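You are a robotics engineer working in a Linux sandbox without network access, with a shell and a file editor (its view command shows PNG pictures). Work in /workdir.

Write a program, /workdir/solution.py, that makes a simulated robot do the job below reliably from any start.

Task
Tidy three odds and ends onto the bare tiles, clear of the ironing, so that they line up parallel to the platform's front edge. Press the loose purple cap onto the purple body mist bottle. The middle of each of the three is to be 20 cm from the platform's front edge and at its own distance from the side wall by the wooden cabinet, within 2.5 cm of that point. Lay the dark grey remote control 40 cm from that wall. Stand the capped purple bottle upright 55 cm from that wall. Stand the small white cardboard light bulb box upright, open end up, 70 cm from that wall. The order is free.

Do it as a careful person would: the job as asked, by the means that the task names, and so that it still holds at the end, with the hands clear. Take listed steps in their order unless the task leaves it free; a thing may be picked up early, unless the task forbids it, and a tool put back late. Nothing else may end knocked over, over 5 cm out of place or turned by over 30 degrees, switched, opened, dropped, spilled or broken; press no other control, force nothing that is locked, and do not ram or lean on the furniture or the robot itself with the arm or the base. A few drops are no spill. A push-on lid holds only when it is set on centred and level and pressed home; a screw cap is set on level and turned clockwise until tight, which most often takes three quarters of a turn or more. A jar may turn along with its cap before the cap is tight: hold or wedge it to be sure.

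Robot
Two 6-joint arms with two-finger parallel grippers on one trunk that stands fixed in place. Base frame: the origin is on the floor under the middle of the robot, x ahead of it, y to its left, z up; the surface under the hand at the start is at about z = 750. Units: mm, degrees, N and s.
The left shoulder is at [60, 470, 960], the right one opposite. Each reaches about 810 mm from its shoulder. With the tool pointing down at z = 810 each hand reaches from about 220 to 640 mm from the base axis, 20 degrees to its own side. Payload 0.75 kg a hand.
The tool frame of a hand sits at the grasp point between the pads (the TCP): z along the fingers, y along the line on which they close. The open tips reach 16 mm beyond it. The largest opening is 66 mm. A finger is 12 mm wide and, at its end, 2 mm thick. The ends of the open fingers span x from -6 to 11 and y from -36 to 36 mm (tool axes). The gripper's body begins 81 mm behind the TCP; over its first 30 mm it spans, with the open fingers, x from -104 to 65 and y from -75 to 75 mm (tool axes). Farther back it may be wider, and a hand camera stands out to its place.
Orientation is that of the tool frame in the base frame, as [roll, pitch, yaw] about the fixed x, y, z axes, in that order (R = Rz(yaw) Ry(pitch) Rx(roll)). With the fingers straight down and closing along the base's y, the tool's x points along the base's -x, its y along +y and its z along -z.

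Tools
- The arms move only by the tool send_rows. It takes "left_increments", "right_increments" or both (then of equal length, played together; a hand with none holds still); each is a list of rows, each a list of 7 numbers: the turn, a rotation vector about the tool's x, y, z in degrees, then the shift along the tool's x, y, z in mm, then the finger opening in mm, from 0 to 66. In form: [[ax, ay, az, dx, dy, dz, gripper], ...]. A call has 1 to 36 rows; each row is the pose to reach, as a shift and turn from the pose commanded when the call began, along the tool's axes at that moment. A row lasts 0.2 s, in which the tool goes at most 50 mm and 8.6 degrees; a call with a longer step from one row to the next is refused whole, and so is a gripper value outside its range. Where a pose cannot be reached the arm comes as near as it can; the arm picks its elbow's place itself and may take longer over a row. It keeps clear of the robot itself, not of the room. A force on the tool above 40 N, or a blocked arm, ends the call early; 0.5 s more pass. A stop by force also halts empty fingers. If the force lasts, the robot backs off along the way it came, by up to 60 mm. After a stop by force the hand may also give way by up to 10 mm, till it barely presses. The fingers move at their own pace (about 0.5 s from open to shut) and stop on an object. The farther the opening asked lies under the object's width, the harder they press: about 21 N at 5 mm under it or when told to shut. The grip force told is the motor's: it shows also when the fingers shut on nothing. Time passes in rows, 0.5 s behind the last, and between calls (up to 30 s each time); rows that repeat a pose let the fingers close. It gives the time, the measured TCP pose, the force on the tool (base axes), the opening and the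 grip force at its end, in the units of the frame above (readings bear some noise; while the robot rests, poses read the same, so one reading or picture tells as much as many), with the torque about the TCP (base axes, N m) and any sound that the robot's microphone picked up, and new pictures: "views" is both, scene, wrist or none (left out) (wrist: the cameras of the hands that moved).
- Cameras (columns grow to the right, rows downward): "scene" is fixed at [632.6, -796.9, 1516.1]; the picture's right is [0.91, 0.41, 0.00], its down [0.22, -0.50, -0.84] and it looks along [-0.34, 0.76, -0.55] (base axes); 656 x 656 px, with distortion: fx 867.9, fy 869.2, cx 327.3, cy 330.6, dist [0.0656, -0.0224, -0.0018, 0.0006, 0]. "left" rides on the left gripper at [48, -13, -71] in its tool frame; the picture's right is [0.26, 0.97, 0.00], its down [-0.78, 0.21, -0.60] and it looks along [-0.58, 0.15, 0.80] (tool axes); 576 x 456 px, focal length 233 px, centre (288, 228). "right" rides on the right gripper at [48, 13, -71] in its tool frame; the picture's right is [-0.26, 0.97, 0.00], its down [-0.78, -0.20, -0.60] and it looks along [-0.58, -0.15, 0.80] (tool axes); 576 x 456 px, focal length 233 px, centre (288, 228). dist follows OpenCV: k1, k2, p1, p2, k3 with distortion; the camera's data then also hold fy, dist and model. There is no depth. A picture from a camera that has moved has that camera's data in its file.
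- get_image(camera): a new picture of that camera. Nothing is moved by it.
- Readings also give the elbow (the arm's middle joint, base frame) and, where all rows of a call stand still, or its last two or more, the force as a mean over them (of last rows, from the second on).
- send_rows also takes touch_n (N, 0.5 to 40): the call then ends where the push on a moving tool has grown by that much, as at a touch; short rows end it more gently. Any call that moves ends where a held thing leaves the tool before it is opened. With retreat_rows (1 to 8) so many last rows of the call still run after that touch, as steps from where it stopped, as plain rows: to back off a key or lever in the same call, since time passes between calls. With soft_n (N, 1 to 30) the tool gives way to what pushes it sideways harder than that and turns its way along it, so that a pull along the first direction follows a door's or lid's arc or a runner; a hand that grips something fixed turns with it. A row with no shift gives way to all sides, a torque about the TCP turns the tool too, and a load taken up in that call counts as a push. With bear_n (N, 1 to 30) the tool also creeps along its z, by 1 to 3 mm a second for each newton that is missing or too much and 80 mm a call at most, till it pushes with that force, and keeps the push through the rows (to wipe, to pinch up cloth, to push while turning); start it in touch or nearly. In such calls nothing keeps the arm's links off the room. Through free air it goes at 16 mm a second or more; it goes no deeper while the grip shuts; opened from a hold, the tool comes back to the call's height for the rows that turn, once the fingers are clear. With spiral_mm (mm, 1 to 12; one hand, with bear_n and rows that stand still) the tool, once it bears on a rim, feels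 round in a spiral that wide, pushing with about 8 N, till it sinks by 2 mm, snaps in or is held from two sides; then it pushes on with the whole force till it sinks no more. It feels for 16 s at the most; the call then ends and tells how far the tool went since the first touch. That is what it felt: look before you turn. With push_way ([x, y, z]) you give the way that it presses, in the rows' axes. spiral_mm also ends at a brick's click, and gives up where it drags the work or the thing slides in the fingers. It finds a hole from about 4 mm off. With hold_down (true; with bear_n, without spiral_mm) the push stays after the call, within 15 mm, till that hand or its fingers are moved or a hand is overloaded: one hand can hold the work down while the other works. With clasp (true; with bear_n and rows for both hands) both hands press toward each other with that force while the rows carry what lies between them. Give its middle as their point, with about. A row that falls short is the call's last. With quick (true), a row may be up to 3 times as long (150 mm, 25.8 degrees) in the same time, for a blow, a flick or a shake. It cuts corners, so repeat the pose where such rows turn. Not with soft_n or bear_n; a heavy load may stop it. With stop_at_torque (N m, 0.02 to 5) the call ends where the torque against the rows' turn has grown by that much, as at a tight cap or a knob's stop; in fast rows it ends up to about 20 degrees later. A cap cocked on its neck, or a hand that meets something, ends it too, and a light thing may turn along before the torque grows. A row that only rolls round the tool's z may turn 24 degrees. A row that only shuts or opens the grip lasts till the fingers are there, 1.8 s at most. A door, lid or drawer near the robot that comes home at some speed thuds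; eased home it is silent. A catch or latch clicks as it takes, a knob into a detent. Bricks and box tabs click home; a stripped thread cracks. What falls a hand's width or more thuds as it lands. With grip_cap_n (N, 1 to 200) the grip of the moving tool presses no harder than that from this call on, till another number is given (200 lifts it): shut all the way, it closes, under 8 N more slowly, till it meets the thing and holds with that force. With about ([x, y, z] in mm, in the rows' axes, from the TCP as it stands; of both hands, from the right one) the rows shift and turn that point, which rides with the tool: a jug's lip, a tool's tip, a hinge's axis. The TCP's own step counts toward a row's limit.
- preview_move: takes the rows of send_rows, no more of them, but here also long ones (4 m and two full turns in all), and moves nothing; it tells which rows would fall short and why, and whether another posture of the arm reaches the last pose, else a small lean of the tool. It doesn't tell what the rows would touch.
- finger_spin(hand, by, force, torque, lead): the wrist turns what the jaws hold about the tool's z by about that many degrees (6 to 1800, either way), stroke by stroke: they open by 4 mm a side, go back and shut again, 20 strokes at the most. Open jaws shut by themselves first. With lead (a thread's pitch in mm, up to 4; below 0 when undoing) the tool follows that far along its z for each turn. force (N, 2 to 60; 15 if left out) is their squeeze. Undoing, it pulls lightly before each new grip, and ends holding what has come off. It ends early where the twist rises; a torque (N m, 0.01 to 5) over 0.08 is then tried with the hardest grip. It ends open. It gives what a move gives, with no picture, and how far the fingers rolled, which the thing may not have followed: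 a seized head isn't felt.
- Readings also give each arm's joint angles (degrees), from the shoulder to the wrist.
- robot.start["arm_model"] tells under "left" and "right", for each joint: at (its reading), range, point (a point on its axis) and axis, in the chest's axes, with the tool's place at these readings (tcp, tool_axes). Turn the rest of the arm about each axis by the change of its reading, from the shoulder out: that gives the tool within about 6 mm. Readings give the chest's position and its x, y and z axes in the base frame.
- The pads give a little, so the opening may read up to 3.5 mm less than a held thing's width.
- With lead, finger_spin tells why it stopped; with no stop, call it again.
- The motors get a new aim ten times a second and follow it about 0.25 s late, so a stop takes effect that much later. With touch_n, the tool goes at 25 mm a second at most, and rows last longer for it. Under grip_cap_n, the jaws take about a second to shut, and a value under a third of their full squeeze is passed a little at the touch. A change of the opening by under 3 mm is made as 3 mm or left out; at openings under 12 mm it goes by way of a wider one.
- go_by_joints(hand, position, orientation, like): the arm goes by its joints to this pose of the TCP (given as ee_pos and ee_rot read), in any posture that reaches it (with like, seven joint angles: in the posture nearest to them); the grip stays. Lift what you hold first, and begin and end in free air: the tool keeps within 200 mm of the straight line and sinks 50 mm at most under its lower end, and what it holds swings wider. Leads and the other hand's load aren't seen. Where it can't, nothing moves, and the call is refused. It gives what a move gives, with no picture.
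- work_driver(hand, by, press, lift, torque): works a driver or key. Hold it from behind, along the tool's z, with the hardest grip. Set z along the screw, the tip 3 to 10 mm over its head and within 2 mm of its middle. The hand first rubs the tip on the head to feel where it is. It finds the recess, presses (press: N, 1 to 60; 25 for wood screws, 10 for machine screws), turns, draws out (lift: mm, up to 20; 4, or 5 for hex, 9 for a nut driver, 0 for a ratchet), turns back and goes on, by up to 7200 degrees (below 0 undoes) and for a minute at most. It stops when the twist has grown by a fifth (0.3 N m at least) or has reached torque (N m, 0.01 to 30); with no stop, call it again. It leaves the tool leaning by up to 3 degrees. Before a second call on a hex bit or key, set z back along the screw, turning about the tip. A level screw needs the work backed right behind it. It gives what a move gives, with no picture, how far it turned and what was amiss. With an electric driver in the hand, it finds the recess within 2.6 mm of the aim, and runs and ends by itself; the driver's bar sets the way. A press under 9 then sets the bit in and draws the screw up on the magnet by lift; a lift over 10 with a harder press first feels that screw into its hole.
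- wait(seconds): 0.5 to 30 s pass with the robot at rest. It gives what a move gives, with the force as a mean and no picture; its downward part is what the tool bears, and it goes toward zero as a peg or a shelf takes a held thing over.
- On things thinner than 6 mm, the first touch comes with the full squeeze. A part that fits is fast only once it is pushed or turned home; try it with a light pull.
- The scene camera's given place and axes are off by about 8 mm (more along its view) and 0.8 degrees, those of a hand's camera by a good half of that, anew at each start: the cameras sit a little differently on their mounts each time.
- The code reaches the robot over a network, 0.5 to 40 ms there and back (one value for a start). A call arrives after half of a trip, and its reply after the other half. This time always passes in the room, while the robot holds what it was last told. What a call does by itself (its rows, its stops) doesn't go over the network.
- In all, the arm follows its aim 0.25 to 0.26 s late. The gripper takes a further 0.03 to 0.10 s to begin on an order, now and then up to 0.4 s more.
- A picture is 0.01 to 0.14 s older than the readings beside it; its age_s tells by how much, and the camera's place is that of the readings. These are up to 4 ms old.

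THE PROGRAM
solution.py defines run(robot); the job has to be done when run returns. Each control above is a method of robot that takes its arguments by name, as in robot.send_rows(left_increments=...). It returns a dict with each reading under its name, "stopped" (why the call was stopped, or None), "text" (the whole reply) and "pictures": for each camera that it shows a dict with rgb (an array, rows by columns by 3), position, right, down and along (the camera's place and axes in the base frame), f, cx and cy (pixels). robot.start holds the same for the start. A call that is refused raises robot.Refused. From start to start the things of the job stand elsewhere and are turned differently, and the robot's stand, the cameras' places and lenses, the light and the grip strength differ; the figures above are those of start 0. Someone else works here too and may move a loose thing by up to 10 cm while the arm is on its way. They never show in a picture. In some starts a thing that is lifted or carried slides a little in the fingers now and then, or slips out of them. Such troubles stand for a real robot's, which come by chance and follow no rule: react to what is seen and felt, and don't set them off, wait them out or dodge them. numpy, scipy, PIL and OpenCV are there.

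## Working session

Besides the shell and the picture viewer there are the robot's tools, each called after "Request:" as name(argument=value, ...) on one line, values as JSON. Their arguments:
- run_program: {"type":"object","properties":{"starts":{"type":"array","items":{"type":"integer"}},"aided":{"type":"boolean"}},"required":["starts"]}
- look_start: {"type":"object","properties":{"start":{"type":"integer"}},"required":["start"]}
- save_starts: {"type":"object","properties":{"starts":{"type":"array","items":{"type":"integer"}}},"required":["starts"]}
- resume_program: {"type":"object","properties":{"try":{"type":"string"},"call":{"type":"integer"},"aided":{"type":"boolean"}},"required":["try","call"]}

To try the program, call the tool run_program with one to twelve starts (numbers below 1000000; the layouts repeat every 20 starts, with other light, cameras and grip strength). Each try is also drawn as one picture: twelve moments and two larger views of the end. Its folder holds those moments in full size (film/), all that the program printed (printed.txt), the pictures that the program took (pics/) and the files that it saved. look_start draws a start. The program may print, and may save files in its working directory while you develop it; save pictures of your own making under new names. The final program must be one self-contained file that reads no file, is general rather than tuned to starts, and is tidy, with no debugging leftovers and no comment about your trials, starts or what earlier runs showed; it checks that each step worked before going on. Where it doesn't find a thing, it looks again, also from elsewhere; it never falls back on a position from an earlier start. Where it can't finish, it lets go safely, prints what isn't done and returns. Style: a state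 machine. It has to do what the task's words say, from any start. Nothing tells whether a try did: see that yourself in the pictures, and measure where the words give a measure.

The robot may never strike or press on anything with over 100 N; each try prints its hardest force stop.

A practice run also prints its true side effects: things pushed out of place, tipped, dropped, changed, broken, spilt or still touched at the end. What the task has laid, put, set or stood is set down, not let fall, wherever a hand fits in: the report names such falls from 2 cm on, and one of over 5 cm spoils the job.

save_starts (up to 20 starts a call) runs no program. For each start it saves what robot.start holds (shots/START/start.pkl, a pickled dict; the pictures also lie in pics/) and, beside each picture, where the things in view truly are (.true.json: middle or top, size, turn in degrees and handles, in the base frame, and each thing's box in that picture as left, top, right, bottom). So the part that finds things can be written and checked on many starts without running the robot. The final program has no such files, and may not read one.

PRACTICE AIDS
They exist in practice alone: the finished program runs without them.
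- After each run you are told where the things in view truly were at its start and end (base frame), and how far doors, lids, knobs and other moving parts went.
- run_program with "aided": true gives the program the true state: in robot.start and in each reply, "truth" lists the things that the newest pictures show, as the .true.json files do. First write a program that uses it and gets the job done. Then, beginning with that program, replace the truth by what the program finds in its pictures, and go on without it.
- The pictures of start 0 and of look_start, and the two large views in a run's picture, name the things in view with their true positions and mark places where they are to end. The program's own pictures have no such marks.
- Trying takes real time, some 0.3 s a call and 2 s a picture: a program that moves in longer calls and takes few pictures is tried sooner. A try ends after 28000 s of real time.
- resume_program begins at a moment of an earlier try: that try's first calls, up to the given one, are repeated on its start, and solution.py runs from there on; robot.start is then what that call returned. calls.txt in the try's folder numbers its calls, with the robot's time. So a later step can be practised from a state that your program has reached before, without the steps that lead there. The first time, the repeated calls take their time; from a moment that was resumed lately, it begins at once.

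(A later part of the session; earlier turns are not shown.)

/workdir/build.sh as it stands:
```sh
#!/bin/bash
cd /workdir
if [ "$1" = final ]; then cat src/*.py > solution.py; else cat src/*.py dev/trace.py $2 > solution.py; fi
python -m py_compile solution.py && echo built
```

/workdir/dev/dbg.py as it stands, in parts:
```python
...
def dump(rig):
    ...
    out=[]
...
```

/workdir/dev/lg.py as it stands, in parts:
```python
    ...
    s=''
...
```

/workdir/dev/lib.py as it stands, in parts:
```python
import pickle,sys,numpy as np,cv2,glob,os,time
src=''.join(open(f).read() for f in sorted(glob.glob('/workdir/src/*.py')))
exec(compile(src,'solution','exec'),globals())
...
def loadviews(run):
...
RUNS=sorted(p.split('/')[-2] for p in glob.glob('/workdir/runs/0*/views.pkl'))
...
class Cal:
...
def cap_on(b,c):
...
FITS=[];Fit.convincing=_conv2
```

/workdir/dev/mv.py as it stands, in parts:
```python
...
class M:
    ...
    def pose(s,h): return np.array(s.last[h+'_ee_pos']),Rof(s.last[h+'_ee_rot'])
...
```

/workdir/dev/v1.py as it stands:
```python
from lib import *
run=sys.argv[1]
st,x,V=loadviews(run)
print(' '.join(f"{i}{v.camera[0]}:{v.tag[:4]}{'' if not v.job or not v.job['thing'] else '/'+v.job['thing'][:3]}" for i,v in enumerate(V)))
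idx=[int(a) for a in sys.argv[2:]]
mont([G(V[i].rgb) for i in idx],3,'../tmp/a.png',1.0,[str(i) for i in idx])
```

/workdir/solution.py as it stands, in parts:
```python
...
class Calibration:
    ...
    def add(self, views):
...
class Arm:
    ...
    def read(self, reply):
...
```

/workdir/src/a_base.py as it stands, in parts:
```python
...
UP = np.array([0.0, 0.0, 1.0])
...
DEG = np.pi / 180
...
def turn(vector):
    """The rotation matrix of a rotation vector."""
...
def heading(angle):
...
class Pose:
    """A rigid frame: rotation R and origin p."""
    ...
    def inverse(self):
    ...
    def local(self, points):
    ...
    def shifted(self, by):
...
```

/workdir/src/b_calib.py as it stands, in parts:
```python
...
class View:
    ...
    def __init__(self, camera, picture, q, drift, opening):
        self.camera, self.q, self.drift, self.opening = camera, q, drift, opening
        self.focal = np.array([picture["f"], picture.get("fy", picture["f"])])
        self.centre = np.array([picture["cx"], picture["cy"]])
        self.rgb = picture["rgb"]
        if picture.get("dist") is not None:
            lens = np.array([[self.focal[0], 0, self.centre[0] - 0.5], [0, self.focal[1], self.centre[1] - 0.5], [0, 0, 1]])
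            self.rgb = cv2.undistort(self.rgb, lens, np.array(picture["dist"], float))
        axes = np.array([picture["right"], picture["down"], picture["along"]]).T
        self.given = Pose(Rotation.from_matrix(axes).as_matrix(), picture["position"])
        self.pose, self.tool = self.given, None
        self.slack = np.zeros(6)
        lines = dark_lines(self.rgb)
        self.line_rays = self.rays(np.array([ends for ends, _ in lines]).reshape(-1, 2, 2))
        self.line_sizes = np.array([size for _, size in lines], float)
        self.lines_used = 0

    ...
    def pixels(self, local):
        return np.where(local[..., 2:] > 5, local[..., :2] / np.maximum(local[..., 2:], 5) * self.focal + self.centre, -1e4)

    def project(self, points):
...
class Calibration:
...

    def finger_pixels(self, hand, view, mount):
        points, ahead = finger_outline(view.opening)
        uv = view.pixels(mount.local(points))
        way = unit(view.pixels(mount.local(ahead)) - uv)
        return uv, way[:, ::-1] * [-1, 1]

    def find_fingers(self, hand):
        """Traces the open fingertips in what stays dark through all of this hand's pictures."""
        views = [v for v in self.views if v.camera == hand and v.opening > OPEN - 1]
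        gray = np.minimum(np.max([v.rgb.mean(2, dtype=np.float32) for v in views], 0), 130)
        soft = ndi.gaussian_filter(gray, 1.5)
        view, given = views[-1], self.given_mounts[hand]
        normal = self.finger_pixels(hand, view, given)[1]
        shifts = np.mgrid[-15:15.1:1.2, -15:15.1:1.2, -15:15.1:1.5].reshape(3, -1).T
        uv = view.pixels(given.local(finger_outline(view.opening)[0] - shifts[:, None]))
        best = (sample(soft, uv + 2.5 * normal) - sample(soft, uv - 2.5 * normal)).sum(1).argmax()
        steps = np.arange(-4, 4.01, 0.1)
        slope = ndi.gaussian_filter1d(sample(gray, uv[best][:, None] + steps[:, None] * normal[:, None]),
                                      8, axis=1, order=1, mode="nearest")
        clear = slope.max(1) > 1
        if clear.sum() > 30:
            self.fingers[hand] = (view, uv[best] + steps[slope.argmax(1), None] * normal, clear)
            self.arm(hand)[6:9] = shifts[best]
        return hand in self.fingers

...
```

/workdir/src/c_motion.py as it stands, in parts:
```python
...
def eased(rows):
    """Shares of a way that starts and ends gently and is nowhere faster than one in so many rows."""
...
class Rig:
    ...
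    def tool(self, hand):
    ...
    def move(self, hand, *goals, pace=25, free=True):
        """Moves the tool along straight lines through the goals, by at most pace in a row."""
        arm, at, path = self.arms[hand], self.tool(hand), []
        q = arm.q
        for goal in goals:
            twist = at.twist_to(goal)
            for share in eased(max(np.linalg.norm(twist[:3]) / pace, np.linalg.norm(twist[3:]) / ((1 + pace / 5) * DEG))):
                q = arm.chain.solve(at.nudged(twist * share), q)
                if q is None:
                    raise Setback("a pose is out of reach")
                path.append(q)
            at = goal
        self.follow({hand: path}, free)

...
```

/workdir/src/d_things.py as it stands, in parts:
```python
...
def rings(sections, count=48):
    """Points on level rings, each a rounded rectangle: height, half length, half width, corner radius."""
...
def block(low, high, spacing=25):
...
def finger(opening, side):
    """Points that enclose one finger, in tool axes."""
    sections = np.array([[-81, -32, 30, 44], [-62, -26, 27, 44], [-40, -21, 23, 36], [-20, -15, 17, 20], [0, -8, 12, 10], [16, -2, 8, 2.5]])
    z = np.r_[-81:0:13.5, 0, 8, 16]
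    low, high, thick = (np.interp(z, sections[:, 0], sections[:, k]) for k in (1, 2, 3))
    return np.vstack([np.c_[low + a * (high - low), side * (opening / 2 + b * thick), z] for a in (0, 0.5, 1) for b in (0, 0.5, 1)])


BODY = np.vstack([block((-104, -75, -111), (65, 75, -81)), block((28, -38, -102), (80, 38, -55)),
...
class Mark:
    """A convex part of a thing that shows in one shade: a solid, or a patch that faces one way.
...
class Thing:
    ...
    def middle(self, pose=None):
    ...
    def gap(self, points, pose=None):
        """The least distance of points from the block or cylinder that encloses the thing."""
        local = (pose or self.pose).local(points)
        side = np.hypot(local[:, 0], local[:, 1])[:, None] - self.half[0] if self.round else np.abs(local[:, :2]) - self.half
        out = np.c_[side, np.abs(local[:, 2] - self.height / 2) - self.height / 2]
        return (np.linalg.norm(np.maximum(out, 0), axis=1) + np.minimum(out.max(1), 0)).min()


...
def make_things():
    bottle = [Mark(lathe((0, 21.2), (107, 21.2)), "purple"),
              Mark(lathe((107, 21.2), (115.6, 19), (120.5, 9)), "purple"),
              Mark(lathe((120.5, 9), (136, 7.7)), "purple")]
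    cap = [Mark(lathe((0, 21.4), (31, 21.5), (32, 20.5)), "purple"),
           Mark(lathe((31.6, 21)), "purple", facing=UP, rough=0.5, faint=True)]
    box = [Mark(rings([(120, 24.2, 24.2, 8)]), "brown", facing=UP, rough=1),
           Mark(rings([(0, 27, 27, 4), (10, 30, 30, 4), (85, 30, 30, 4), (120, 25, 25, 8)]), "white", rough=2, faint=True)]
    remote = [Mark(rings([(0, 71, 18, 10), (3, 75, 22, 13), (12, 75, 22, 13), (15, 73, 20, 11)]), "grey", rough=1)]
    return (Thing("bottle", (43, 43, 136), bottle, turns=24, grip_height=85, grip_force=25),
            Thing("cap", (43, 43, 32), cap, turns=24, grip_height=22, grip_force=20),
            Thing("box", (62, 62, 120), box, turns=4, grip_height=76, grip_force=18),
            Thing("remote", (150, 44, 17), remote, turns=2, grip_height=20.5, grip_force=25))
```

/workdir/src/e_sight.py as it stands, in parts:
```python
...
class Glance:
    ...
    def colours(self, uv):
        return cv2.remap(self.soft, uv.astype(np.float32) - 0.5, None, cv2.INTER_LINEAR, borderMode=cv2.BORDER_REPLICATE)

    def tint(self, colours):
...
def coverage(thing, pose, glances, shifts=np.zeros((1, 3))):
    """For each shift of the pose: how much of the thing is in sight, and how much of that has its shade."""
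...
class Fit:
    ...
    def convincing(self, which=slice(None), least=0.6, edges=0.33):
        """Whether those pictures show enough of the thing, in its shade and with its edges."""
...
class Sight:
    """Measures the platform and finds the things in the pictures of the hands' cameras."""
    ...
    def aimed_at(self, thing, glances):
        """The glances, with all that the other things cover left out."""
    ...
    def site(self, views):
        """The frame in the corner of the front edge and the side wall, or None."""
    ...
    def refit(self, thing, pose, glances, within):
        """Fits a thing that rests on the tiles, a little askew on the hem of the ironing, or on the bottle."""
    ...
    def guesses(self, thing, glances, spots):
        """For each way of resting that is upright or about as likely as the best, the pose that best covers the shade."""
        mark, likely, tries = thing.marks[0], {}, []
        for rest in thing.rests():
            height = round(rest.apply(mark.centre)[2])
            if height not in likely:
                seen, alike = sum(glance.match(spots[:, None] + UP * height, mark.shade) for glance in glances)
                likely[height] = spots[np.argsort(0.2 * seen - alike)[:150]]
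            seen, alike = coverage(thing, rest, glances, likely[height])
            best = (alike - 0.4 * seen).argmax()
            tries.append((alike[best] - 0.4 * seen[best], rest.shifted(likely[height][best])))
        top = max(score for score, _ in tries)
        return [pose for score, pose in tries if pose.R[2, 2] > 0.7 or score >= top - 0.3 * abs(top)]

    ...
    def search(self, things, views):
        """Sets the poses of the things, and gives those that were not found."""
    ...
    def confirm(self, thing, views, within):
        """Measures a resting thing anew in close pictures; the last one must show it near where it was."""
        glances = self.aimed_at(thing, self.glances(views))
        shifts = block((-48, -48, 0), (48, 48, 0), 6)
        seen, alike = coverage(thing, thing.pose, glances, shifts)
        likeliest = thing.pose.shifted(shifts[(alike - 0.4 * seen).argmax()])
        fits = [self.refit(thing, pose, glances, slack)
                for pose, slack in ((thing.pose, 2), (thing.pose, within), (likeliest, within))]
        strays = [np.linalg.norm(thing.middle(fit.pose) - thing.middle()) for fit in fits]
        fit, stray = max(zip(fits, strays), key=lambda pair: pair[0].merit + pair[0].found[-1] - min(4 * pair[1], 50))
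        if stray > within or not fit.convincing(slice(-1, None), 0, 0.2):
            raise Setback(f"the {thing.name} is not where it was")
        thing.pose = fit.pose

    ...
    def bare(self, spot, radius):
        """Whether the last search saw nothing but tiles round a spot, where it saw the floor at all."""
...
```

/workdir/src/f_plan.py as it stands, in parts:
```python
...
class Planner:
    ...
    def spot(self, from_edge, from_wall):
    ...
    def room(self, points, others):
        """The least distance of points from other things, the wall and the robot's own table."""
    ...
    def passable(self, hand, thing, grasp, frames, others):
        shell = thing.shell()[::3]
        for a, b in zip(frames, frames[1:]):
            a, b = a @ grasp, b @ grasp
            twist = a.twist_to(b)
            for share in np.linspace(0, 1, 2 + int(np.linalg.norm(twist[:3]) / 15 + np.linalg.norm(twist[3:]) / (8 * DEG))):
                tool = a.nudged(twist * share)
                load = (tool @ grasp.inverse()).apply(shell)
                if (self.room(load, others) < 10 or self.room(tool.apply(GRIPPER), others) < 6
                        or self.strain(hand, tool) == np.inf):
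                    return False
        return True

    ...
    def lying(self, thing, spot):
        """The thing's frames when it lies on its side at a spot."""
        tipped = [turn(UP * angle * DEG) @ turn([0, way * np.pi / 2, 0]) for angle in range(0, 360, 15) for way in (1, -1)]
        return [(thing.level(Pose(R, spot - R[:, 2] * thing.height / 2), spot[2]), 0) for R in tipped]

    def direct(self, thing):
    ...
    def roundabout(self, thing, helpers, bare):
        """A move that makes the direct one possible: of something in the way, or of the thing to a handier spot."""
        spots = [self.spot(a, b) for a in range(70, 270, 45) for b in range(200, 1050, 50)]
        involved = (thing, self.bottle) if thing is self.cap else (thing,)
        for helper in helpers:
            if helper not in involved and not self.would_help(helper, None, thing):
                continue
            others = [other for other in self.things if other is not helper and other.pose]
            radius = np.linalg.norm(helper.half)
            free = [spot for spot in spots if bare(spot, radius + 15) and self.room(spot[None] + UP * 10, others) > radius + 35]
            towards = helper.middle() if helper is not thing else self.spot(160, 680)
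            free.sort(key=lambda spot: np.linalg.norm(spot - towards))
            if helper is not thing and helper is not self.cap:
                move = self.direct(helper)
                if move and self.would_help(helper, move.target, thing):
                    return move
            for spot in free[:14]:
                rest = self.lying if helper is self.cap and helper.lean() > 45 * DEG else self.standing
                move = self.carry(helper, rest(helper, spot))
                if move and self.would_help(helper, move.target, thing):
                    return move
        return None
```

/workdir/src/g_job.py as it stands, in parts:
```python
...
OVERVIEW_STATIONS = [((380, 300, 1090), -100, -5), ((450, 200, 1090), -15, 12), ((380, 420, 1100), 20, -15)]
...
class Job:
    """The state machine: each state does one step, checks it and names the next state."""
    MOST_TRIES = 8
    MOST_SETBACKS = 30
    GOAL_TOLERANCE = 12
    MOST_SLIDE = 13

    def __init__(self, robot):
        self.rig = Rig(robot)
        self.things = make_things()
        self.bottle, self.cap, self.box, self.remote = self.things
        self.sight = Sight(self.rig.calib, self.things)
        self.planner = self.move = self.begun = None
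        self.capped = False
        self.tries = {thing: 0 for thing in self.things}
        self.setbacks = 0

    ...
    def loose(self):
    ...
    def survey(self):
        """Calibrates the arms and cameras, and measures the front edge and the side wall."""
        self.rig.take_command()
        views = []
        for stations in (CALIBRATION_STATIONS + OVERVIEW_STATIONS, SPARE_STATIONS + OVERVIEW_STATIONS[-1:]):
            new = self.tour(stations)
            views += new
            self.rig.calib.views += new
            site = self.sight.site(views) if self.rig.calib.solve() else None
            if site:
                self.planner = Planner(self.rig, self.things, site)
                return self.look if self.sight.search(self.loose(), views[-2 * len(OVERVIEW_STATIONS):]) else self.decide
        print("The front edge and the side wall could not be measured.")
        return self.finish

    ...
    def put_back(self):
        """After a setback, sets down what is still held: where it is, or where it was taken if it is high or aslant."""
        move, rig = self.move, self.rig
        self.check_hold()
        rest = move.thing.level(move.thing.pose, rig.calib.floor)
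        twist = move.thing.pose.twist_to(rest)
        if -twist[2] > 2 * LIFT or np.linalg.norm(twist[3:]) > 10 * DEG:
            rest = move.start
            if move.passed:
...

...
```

View /workdir/tmp/a.png

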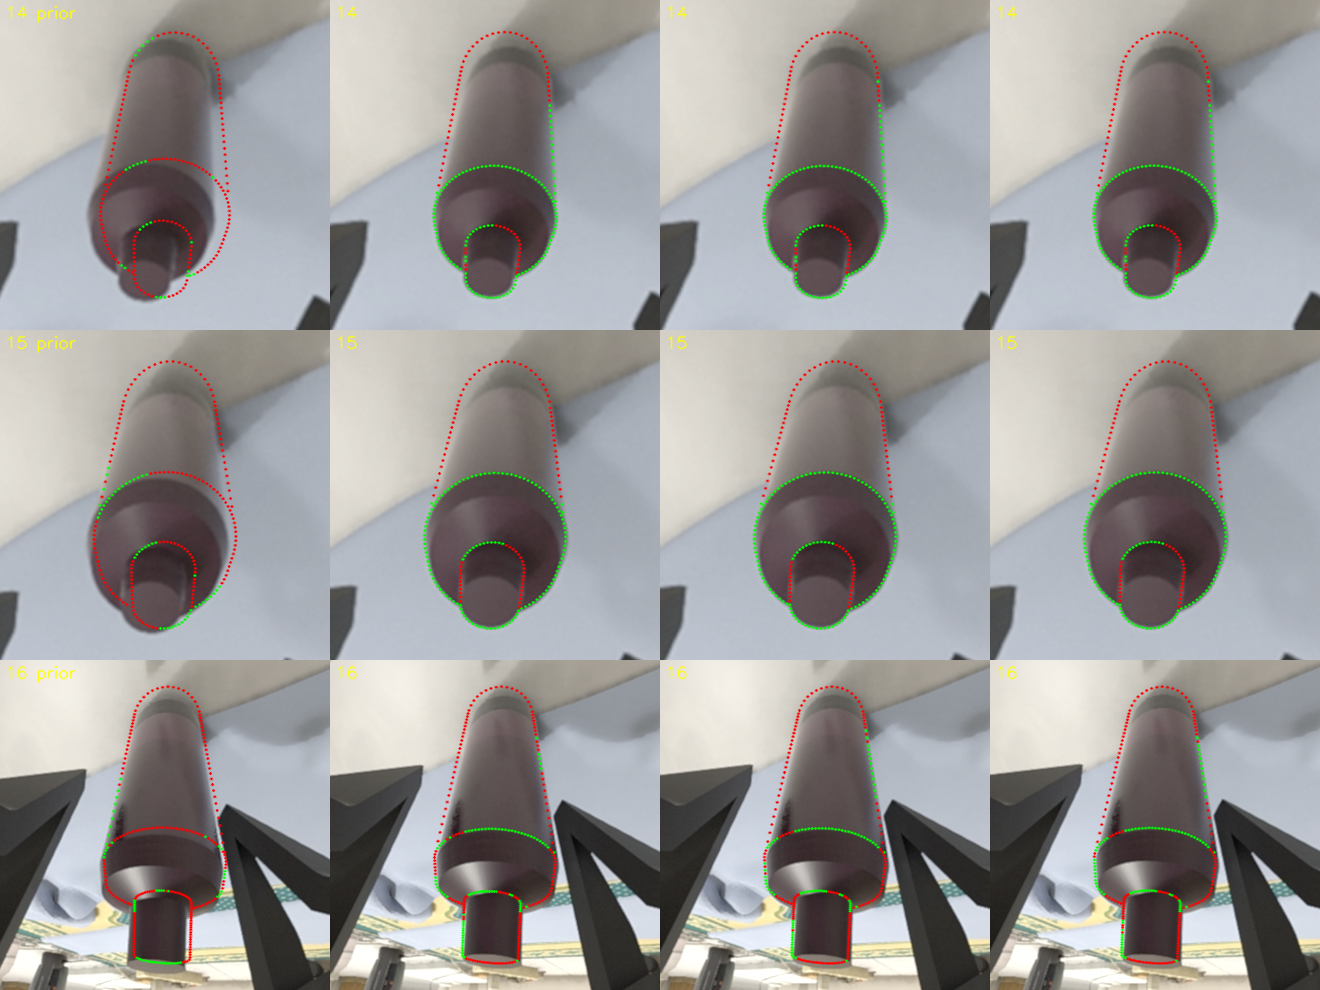

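```bash
cd /workdir/dev; export OMP_NUM_THREADS=1; python lg.py 022_start121 92 100; python lg.py 022_start121 128 140;  python lg.py 022_start121 166 183; python v1.py 022_start121 34 35 36 44 45 46 47 58 59 60 61 62 >/dev/null
```

```text
92 appro l 2 [477.1  30.3 854.9] [ 4.3 -3.8  6.2] 65.9  
93 appro l 2 [476.5  30.6 847.9] [ 4.7 -4.6  4.7] 65.9  
94 appro l 2 [476.4  30.5 839.4] [ 4.1 -4.9  5.4] 65.9  
95 appro l 2 [477.   30.1 831.7] [ 3.8 -3.3  6.1] 65.9  
97 grip l 5 [476.3  31.2 828.7] [-10.2  11.6   2.2] 42.1  
99 grip l 4 [476.   31.7 852.2] [-1.9  1.7 -7.9] 43.3  
100 let_g l 5 [476.7  31.1 855.9] [  9.9 -11.4  -4.6] 65.9  
128 appro l 2 [473.7  31.6 839.7] [ 4.4 -4.1  6. ] 65.9  
129 appro l 2 [472.6  32.4 832.7] [ 3.  -4.4  5.5] 65.9  
131 grip l 5 [471.4  32.5 829.5] [ 0.8 -0.1  5.4] 42.1  
133 grip l 4 [470.1  33.9 853.8] [ -3.5   2.8 -10.3] 42.1  
136 put_b l 4 [473.7  32.4 852.5] [-20.6  20.8   1.5] 42.1  
137 put_b l 2 [474.7  29.9 851.7] [-19.8  21.5   5.3] 42.1  
138 put_b l 1 [475.3  29.4 854.5] [ 5.9 -7.4  1.6] 42.1  
139 put_b l 1 [475.4  29.1 854.1] [-5.2  6.5 -2.3] 42.1  
166 appro l 2 [470.5  30.6 849.3] [ 4.7 -3.8  5.5] 65.9  
167 appro l 2 [470.3  31.  840.2] [ 4.3 -4.3  5.7] 65.9  
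168 appro l 2 [469.9  31.4 832. ] [ 4.  -3.2  5.5] 65.9  
170 grip l 5 [469.2  32.1 829.4] [-7.9 11.2  2.7] 42.1  
172 grip l 4 [467.2  33.  851.3] [ -1.1   1.3 -10. ] 42.1  
174 carry l 2 [468.5  33.7 863.9] [-19.9  20.7  -1.3] 42.1  
176 carry l 10 [408.3 131.2 873.4] [ 13.8 -14.7  -5.3] 42.1  
178 set_d l 2 [405.6 132.9 856.9] [ 3.3 -2.7  4.7] 42.1  
179 set_d l 2 [405.6 132.8 850.8] [ 2.  -1.4  5.4] 42.1  
180 set_d l 2 [405.9 132.3 846.4] [ 4.  -1.8  4.1] 42.1  
181 set_d l 2 [406.7 131.4 845.4] [ 2.9 -1.9 10.7] 42.1  
182 set_d l 1 [406.8 131.3 845.4] [ 6.  -8.1  0. ] 42.1  
```

View /workdir/tmp/a.png

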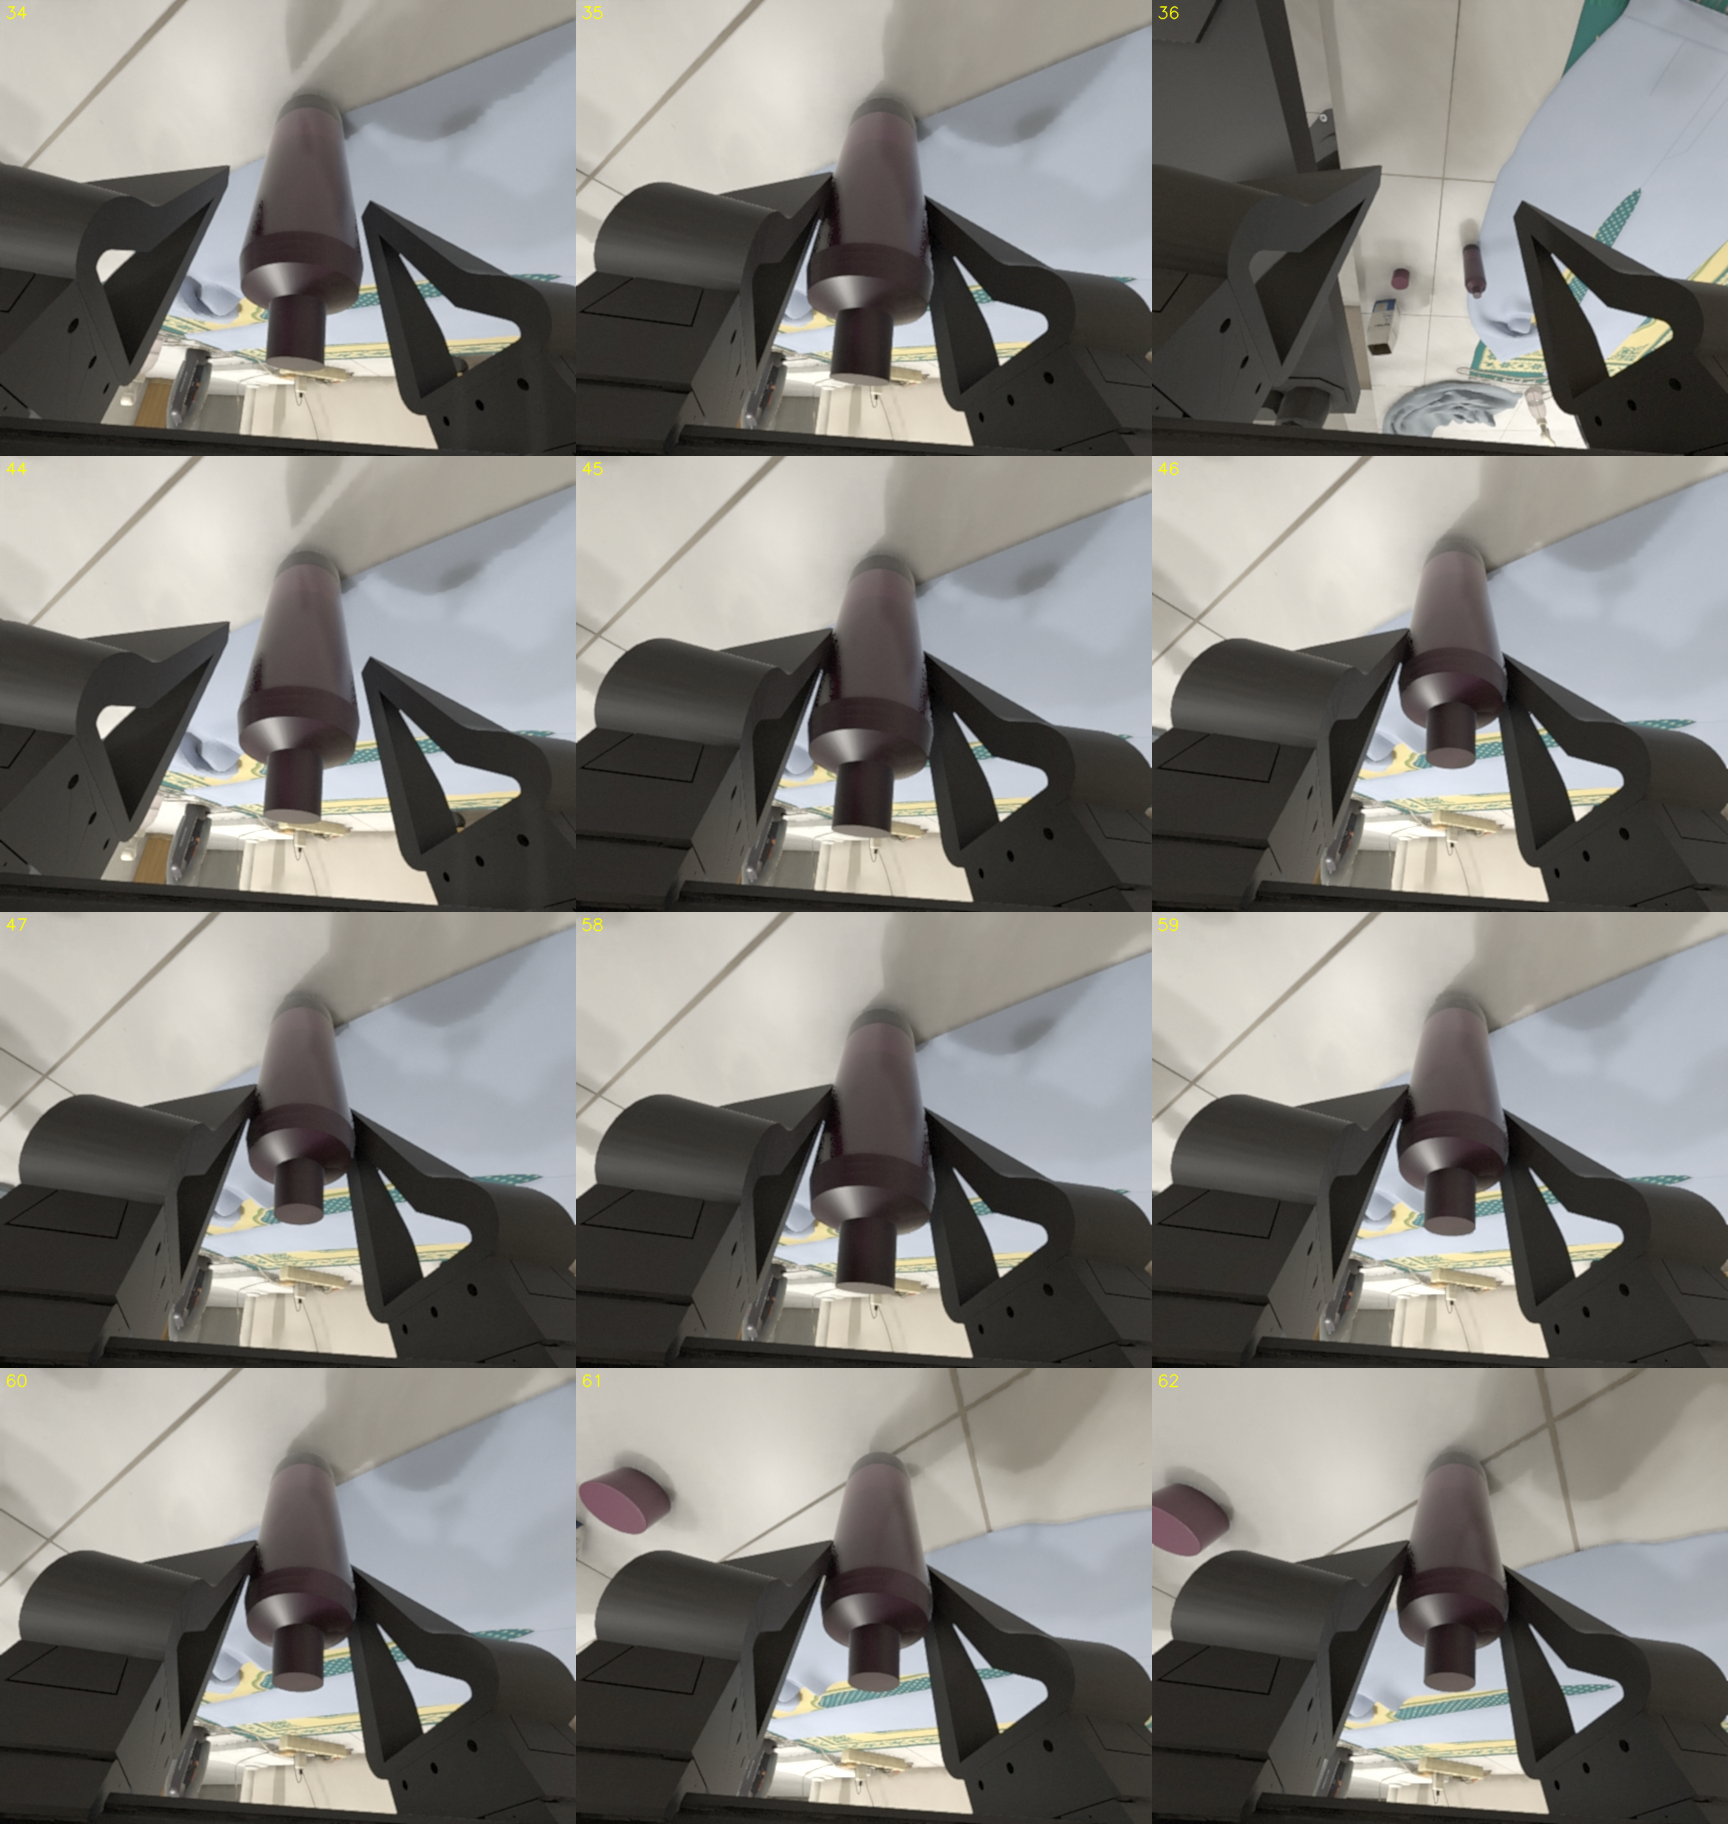

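```bash
cd /workdir/dev; export OMP_NUM_THREADS=1; cat > t2.py <<'E'
from lib import *
from multiprocessing import Pool
def one(run):
    rng=np.random.default_rng(1);R=[];st,x,V=loadviews(run)
    if not hasattr(V[-1],'job') or V[-1].job is None or 'poses' not in V[-1].job: return R
    T=make_things();s=Sight(Cal(x),T);s.site(V[:14]);capped=False;views=[];N={t.name:t for t in T}
    def go(t,views,within):
        glances = s.aimed_at(t, s.glances(views));shifts = block((-48, -48, 0), (48, 48, 0), 6)
        seen, alike = coverage(t, t.pose, glances, shifts);likeliest = t.pose.shifted(shifts[(alike - 0.4 * seen).argmax()])
        fits = [s.refit(t, pose, glances, slack) for pose, slack in ((t.pose, 2), (t.pose, within), (likeliest, within))]
        strays = [np.linalg.norm(t.middle(fit.pose) - t.middle()) for fit in fits]
        fit, stray = max(zip(fits, strays), key=lambda pair: pair[0].merit + pair[0].found[-1] - min(4 * pair[1], 50))
        fit.convincing(slice(-1,None),0,0.2);se,al,ln,fo=fit.last;del FITS[:]
        return fit.pose,(stray/within,se,al/max(se,.01),fo/max(ln,1))
    for i,v in enumerate(V):
        if v.tag not in('approach','press'): views=[];continue
        if v.tag=='press' and len(views)==2: views=[]
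        if v.job['capped'] and not capped: capped=True;cap_on(T[0],T[1])
        t=N[v.job['thing']] if v.tag=='approach' else T[0]
        for o in T:
            if o is not t or not views: o.pose=v.job['poses'][o.name] and Pose(*v.job['poses'][o.name])
        if v.tag=='press': T[1].pose=v.tool@Pose(*v.job['grasp']).inverse()
        views.append(v);within=(15,6)[len(views)-1] if v.tag=='press' else (15,8,6)[len(views)-1];keep=t.pose
        p,r=go(t,views,within);R.append((run,i,t.name,v.tag,len(views),0,*r))
        if r[0]<1 and v.tag=='approach':
            # pretend that all earlier views and the belief were off: shift the last camera instead
            d=heading(rng.uniform(0,7))*rng.uniform(15,100);import copy as C
            w=C.copy(v);w.pose=v.pose.shifted(d);w.tool=v.tool.shifted(d);t.pose=p
            _,r2=go(t,views[:-1]+[w],within);R.append((run,i,t.name,v.tag,len(views),np.linalg.norm(d),*r2))
        t.pose=p
    return R
if __name__=='__main__':
    cv2.setNumThreads(1)
    R=sum(Pool(2).map(one,[r for r in RUNS if r[:3] in sys.argv[1:]],1),[]);pickle.dump(R,open('../tmp/t2.pkl','wb'))
    for n in sorted({r[2:5] for r in R}):
        a=np.array([r[6:] for r in R if r[2:5]==n and r[5]==0 and r[6]<1]);b=np.array([r[5:] for r in R if r[2:5]==n and r[5]>0]).reshape(-1,5)
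        pas=b[(b[:,1]<1)&(b[:,3]>=.45)]
        print(n,len(a),'edges low',np.sort(a[:,3])[:4].round(2).tolist(),'alike low',np.sort(a[:,2])[:3].round(2).tolist(),'| moved',len(b),'passing others',[(int(p[0]),round(p[4],2)) for p in pas.tolist()])
E
time python t2.py 016 017 018 022
```

```text
('bottle', 'approach', 1) 42 edges low [0.42, 0.43, 0.43, 0.43] alike low [0.79, 0.79, 0.79] | moved 42 passing others []
('bottle', 'approach', 2) 42 edges low [0.43, 0.43, 0.43, 0.44] alike low [0.74, 0.74, 0.75] | moved 42 passing others [(17, 0.04)]
('bottle', 'approach', 3) 41 edges low [0.19, 0.2, 0.21, 0.26] alike low [0.59, 0.62, 0.62] | moved 41 passing others [(50, 0.03), (50, 0.1), (50, 0.1), (50, 0.02), (50, 0.04), (50, 0.17), (50, 0.05), (50, 0.07), (50, 0.03), (50, 0.12), (50, 0.1), (50, 0.03), (50, 0.12), (50, 0.02), (50, 0.04), (50, 0.11), (50, 0.07), (50, 0.13), (50, 0.11), (50, 0.04), (50, 0.04), (50, 0.11), (50, 0.03), (50, 0.11), (50, 0.03)]
('bottle', 'press', 1) 35 edges low [0.44, 0.44, 0.45, 0.45] alike low [0.69, 0.71, 0.72] | moved 0 passing others []
('bottle', 'press', 2) 35 edges low [0.38, 0.38, 0.38, 0.4] alike low [0.6, 0.65, 0.66] | moved 0 passing others []
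('box', 'approach', 1) 35 edges low [0.71, 0.73, 0.74, 0.74] alike low [0.59, 0.61, 0.62] | moved 35 passing others []
('box', 'approach', 2) 35 edges low [0.01, 0.72, 0.74, 0.75] alike low [0.46, 0.64, 0.64] | moved 35 passing others [(53, 0.03), (38, 0.04), (38, 0.01), (38, 0.05)]
('box', 'approach', 3) 34 edges low [0.0, 0.0, 0.0, 0.0] alike low [0.65, 0.78, 0.78] | moved 34 passing others [(98, 0.0), (49, 0.0), (38, 0.0), (49, 0.12), (49, 0.14), (98, 0.0), (49, 0.0), (49, 0.04), (98, 0.0), (98, 0.0), (98, 0.0), (49, 0.27), (49, 0.15), (38, 0.0), (49, 0.36), (49, 0.19), (87, 0.0), (49, 0.15)]
('cap', 'approach', 1) 40 edges low [0.77, 0.78, 0.79, 0.81] alike low [0.66, 0.73, 0.91] | moved 40 passing others []
('cap', 'approach', 2) 40 edges low [0.65, 0.72, 0.72, 0.73] alike low [0.82, 0.94, 0.94] | moved 40 passing others [(17, 0.03), (17, 0.03), (17, 0.04), (17, 0.02), (17, 0.04), (17, 0.03), (17, 0.02), (17, 0.04), (17, 0.03), (17, 0.02), (17, 0.04)]
('cap', 'approach', 3) 40 edges low [0.53, 0.54, 0.57, 0.58] alike low [0.83, 0.92, 0.95] | moved 40 passing others []
('remote', 'approach', 1) 43 edges low [0.54, 0.6, 0.61, 0.62] alike low [0.71, 0.72, 0.73] | moved 43 passing others []
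('remote', 'approach', 2) 42 edges low [0.0, 0.0, 0.0, 0.0] alike low [0.0, 0.0, 0.0] | moved 42 passing others [(76, 0.39), (38, 0.05), (76, 0.59), (76, 0.6), (98, 0.05), (38, 0.06), (76, 0.04), (59, 0.23), (38, 0.05), (24, 0.24), (76, 0.09), (76, 0.55), (76, 0.5)]
('remote', 'approach', 3) 34 edges low [0.58, 0.59, 0.59, 0.62] alike low [0.72, 0.73, 0.76] | moved 34 passing others [(38, 0.05), (98, 0.09), (38, 0.04), (38, 0.06), (76, 0.25), (98, 0.07), (98, 0.08), (38, 0.04), (20, 0.15), (38, 0.05), (98, 0.06), (38, 0.06), (38, 0.06), (98, 0.07), (98, 0.08), (79, 0.08), (98, 0.06), (98, 0.04)]
real	3m13.768s
user	5m58.716s
sys	0m3.840s
```

```bash
cd /workdir; sed -i 's/fit.convincing(slice(-1, None), 0, 0.2)/fit.convincing(slice(-1, None), 0, 0.15)/' src/e_sight.py; sed -i 's/MOST_TRIES = 8/MOST_TRIES = 12/' src/g_job.py; ./build.sh final; python - <<'E'
import ast,re,collections
s=open('/workdir/solution.py').read();t=ast.parse(s)
words=collections.Counter(re.findall(r'[A-Za-z_]\w*',s))
names=set()
for n in ast.walk(t):
    if isinstance(n,(ast.FunctionDef,ast.ClassDef)): names.add(n.name)
    if isinstance(n,ast.Attribute) and isinstance(n.ctx,ast.Store): names.add(n.attr)
    if isinstance(n,ast.Name) and isinstance(n.ctx,ast.Store): names.add(n.id)
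    if isinstance(n,ast.arg): names.add(n.arg)
print('once:',[n for n in names if words[n]<2])
loads={n.attr for n in ast.walk(t) if isinstance(n,ast.Attribute) and isinstance(n.ctx,ast.Load)}
print('attr never read:',{n.attr for n in ast.walk(t) if isinstance(n,ast.Attribute) and isinstance(n.ctx,ast.Store)}-loads)
for f in ast.walk(t):
    if isinstance(f,ast.FunctionDef):
        st={n.id for n in ast.walk(f) if isinstance(n,ast.Name) and isinstance(n.ctx,ast.Store)}|{a.arg for a in f.args.args}
        ld={n.id for n in ast.walk(f) if isinstance(n,ast.Name) and isinstance(n.ctx,ast.Load)}
        u=st-ld-{'_','self'}
        if u: print(f.name,u)
print(max(len(l) for l in s.split('\n')),sum(len(l)>120 for l in s.split('\n')))
E
grep -n "open(\|pickle\|truth\|start [0-9]\|trial" solution.py; grep -n "print(" solution.py; awk 'length>120{print FILENAME": "FNR": "length}' src/*.py
```

```text
built
once: ['__matmul__']
attr never read: {'box'}
finger_pixels {'hand'}
140 13
1399:                print(f"{state.__name__}: {trouble}")
1480:        print("The front edge and the side wall could not be measured.")
1621:        print("Not done: " + "; ".join(left) + "." if left else "All done.")
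src/b_calib.py: 85: 124
src/b_calib.py: 102: 124
src/c_motion.py: 181: 122
src/d_things.py: 23: 140
src/d_things.py: 26: 132
src/d_things.py: 97: 125
src/d_things.py: 116: 123
src/e_sight.py: 54: 121
src/e_sight.py: 260: 122
src/f_plan.py: 82: 124
src/f_plan.py: 137: 123
src/f_plan.py: 163: 128
src/g_job.py: 115: 121
```

```bash
cd /workdir; cp -r src keep/src_before_tidy; python - <<'E'
import re
def sub(f,a,b):
    p='/workdir/src/'+f;s=open(p).read();assert s.count(a)==1,(f,a,s.count(a));open(p,'w').write(s.replace(a,b))
sub('b_calib.py','''            lens = np.array([[self.focal[0], 0, self.centre[0] - 0.5], [0, self.focal[1], self.centre[1] - 0.5], [0, 0, 1]])
''','''            lens = np.vstack([np.c_[np.diag(self.focal), self.centre - 0.5], UP])
''')
sub('b_calib.py','''        return np.where(local[..., 2:] > 5, local[..., :2] / np.maximum(local[..., 2:], 5) * self.focal + self.centre, -1e4)
''','''        depth = local[..., 2:]
        return np.where(depth > 5, local[..., :2] / np.maximum(depth, 5) * self.focal + self.centre, -1e4)
''')
p='/workdir/src/b_calib.py';s=open(p).read();s=s.replace('def finger_pixels(self, hand, view, mount)','def finger_pixels(self, view, mount)').replace('self.finger_pixels(hand, view,','self.finger_pixels(view,');open(p,'w').write(s)
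sub('c_motion.py','''            for share in eased(max(np.linalg.norm(twist[:3]) / pace, np.linalg.norm(twist[3:]) / ((1 + pace / 5) * DEG))):
''','''            rows = max(np.linalg.norm(twist[:3]) / pace, np.linalg.norm(twist[3:]) / ((1 + pace / 5) * DEG))
            for share in eased(rows):
''')
sub('d_things.py','''    sections = np.array([[-81, -32, 30, 44], [-62, -26, 27, 44], [-40, -21, 23, 36], [-20, -15, 17, 20], [0, -8, 12, 10], [16, -2, 8, 2.5]])
''','''    sections = np.array([[-81, -32, 30, 44], [-62, -26, 27, 44], [-40, -21, 23, 36],
                         [-20, -15, 17, 20], [0, -8, 12, 10], [16, -2, 8, 2.5]])
''')
sub('d_things.py','''    return np.vstack([np.c_[low + a * (high - low), side * (opening / 2 + b * thick), z] for a in (0, 0.5, 1) for b in (0, 0.5, 1)])
''','''    return np.vstack([np.c_[low + a * (high - low), side * (opening / 2 + b * thick), z]
                      for a in (0, 0.5, 1) for b in (0, 0.5, 1)])
''')
sub('d_things.py','''        side = np.hypot(local[:, 0], local[:, 1])[:, None] - self.half[0] if self.round else np.abs(local[:, :2]) - self.half
''','''        flat = local[:, :2]
        side = np.linalg.norm(flat, axis=1) - self.half[0] if self.round else np.abs(flat) - self.half
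''')
sub('d_things.py','''    remote = [Mark(rings([(0, 71, 18, 10), (3, 75, 22, 13), (12, 75, 22, 13), (15, 73, 20, 11)]), "grey", rough=1)]
''','''    remote = [Mark(rings([(0, 71, 18, 10), (3, 75, 22, 13), (12, 75, 22, 13), (15, 73, 20, 11)]), "grey", rough=1)]
''')
sub('d_things.py','''           Mark(rings([(0, 27, 27, 4), (10, 30, 30, 4), (85, 30, 30, 4), (120, 25, 25, 8)]), "white", rough=2, faint=True)]
''','''           Mark(rings([(0, 27, 27, 4), (10, 30, 30, 4), (85, 30, 30, 4), (120, 25, 25, 8)]),
                "white", rough=2, faint=True)]
''')
sub('e_sight.py','''        return cv2.remap(self.soft, uv.astype(np.float32) - 0.5, None, cv2.INTER_LINEAR, borderMode=cv2.BORDER_REPLICATE)
''','''        at = uv.astype(np.float32) - 0.5
        return cv2.remap(self.soft, at, None, cv2.INTER_LINEAR, borderMode=cv2.BORDER_REPLICATE)
''')
sub('e_sight.py','''"""For each way of resting that is upright or about as likely as the best, the pose that best covers the shade."""''','''"""The poses that best cover the thing's shade: upright, and lying where that is about as likely."""''')
sub('f_plan.py','''            for share in np.linspace(0, 1, 2 + int(np.linalg.norm(twist[:3]) / 15 + np.linalg.norm(twist[3:]) / (8 * DEG))):
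''','''            count = 2 + int(np.linalg.norm(twist[:3]) / 15 + np.linalg.norm(twist[3:]) / (8 * DEG))
            for share in np.linspace(0, 1, count):
''')
sub('f_plan.py','''        tipped = [turn(UP * angle * DEG) @ turn([0, way * np.pi / 2, 0]) for angle in range(0, 360, 15) for way in (1, -1)]
''','''        tipped = [turn(UP * angle * DEG) @ turn([0, way * np.pi / 2, 0])
                  for angle in range(0, 360, 15) for way in (1, -1)]
''')
sub('f_plan.py','''            free = [spot for spot in spots if bare(spot, radius + 15) and self.room(spot[None] + UP * 10, others) > radius + 35]
''','''            free = [spot for spot in spots
                    if bare(spot, radius + 15) and self.room(spot[None] + UP * 10, others) > radius + 35]
''')
sub('g_job.py','''"""After a setback, sets down what is still held: where it is, or where it was taken if it is high or aslant."""''','''"""Sets down what is still held after a setback: here, or where it was taken if it is high or aslant."""''') 
sub('g_job.py','''        self.bottle, self.cap, self.box, self.remote = self.things
''','''        self.bottle, self.cap, _, self.remote = self.things
''')
sub('g_job.py','''                return self.look if self.sight.search(self.loose(), views[-2 * len(OVERVIEW_STATIONS):]) else self.decide
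''','''                missing = self.sight.search(self.loose(), views[-2 * len(OVERVIEW_STATIONS):])
                return self.look if missing else self.decide
''')
E
./build.sh final; awk 'length>120{print FILENAME": "FNR": "length}' src/*.py; diff -r keep/src_before_tidy src | grep -c '^>' ; cd dev; export OMP_NUM_THREADS=1; python - <<'E'
from lib import *
T=make_things();T[0].pose=Pose(np.eye(3),[0,0,0]);T[2].pose=T[0].pose
print(T[0].gap(np.array([[30,40,10.],[100,0,0]])),T[2].gap(np.array([[40,0,10.],[100,0,0]])))
E
```

```text
built
30
28.5 9.0
```

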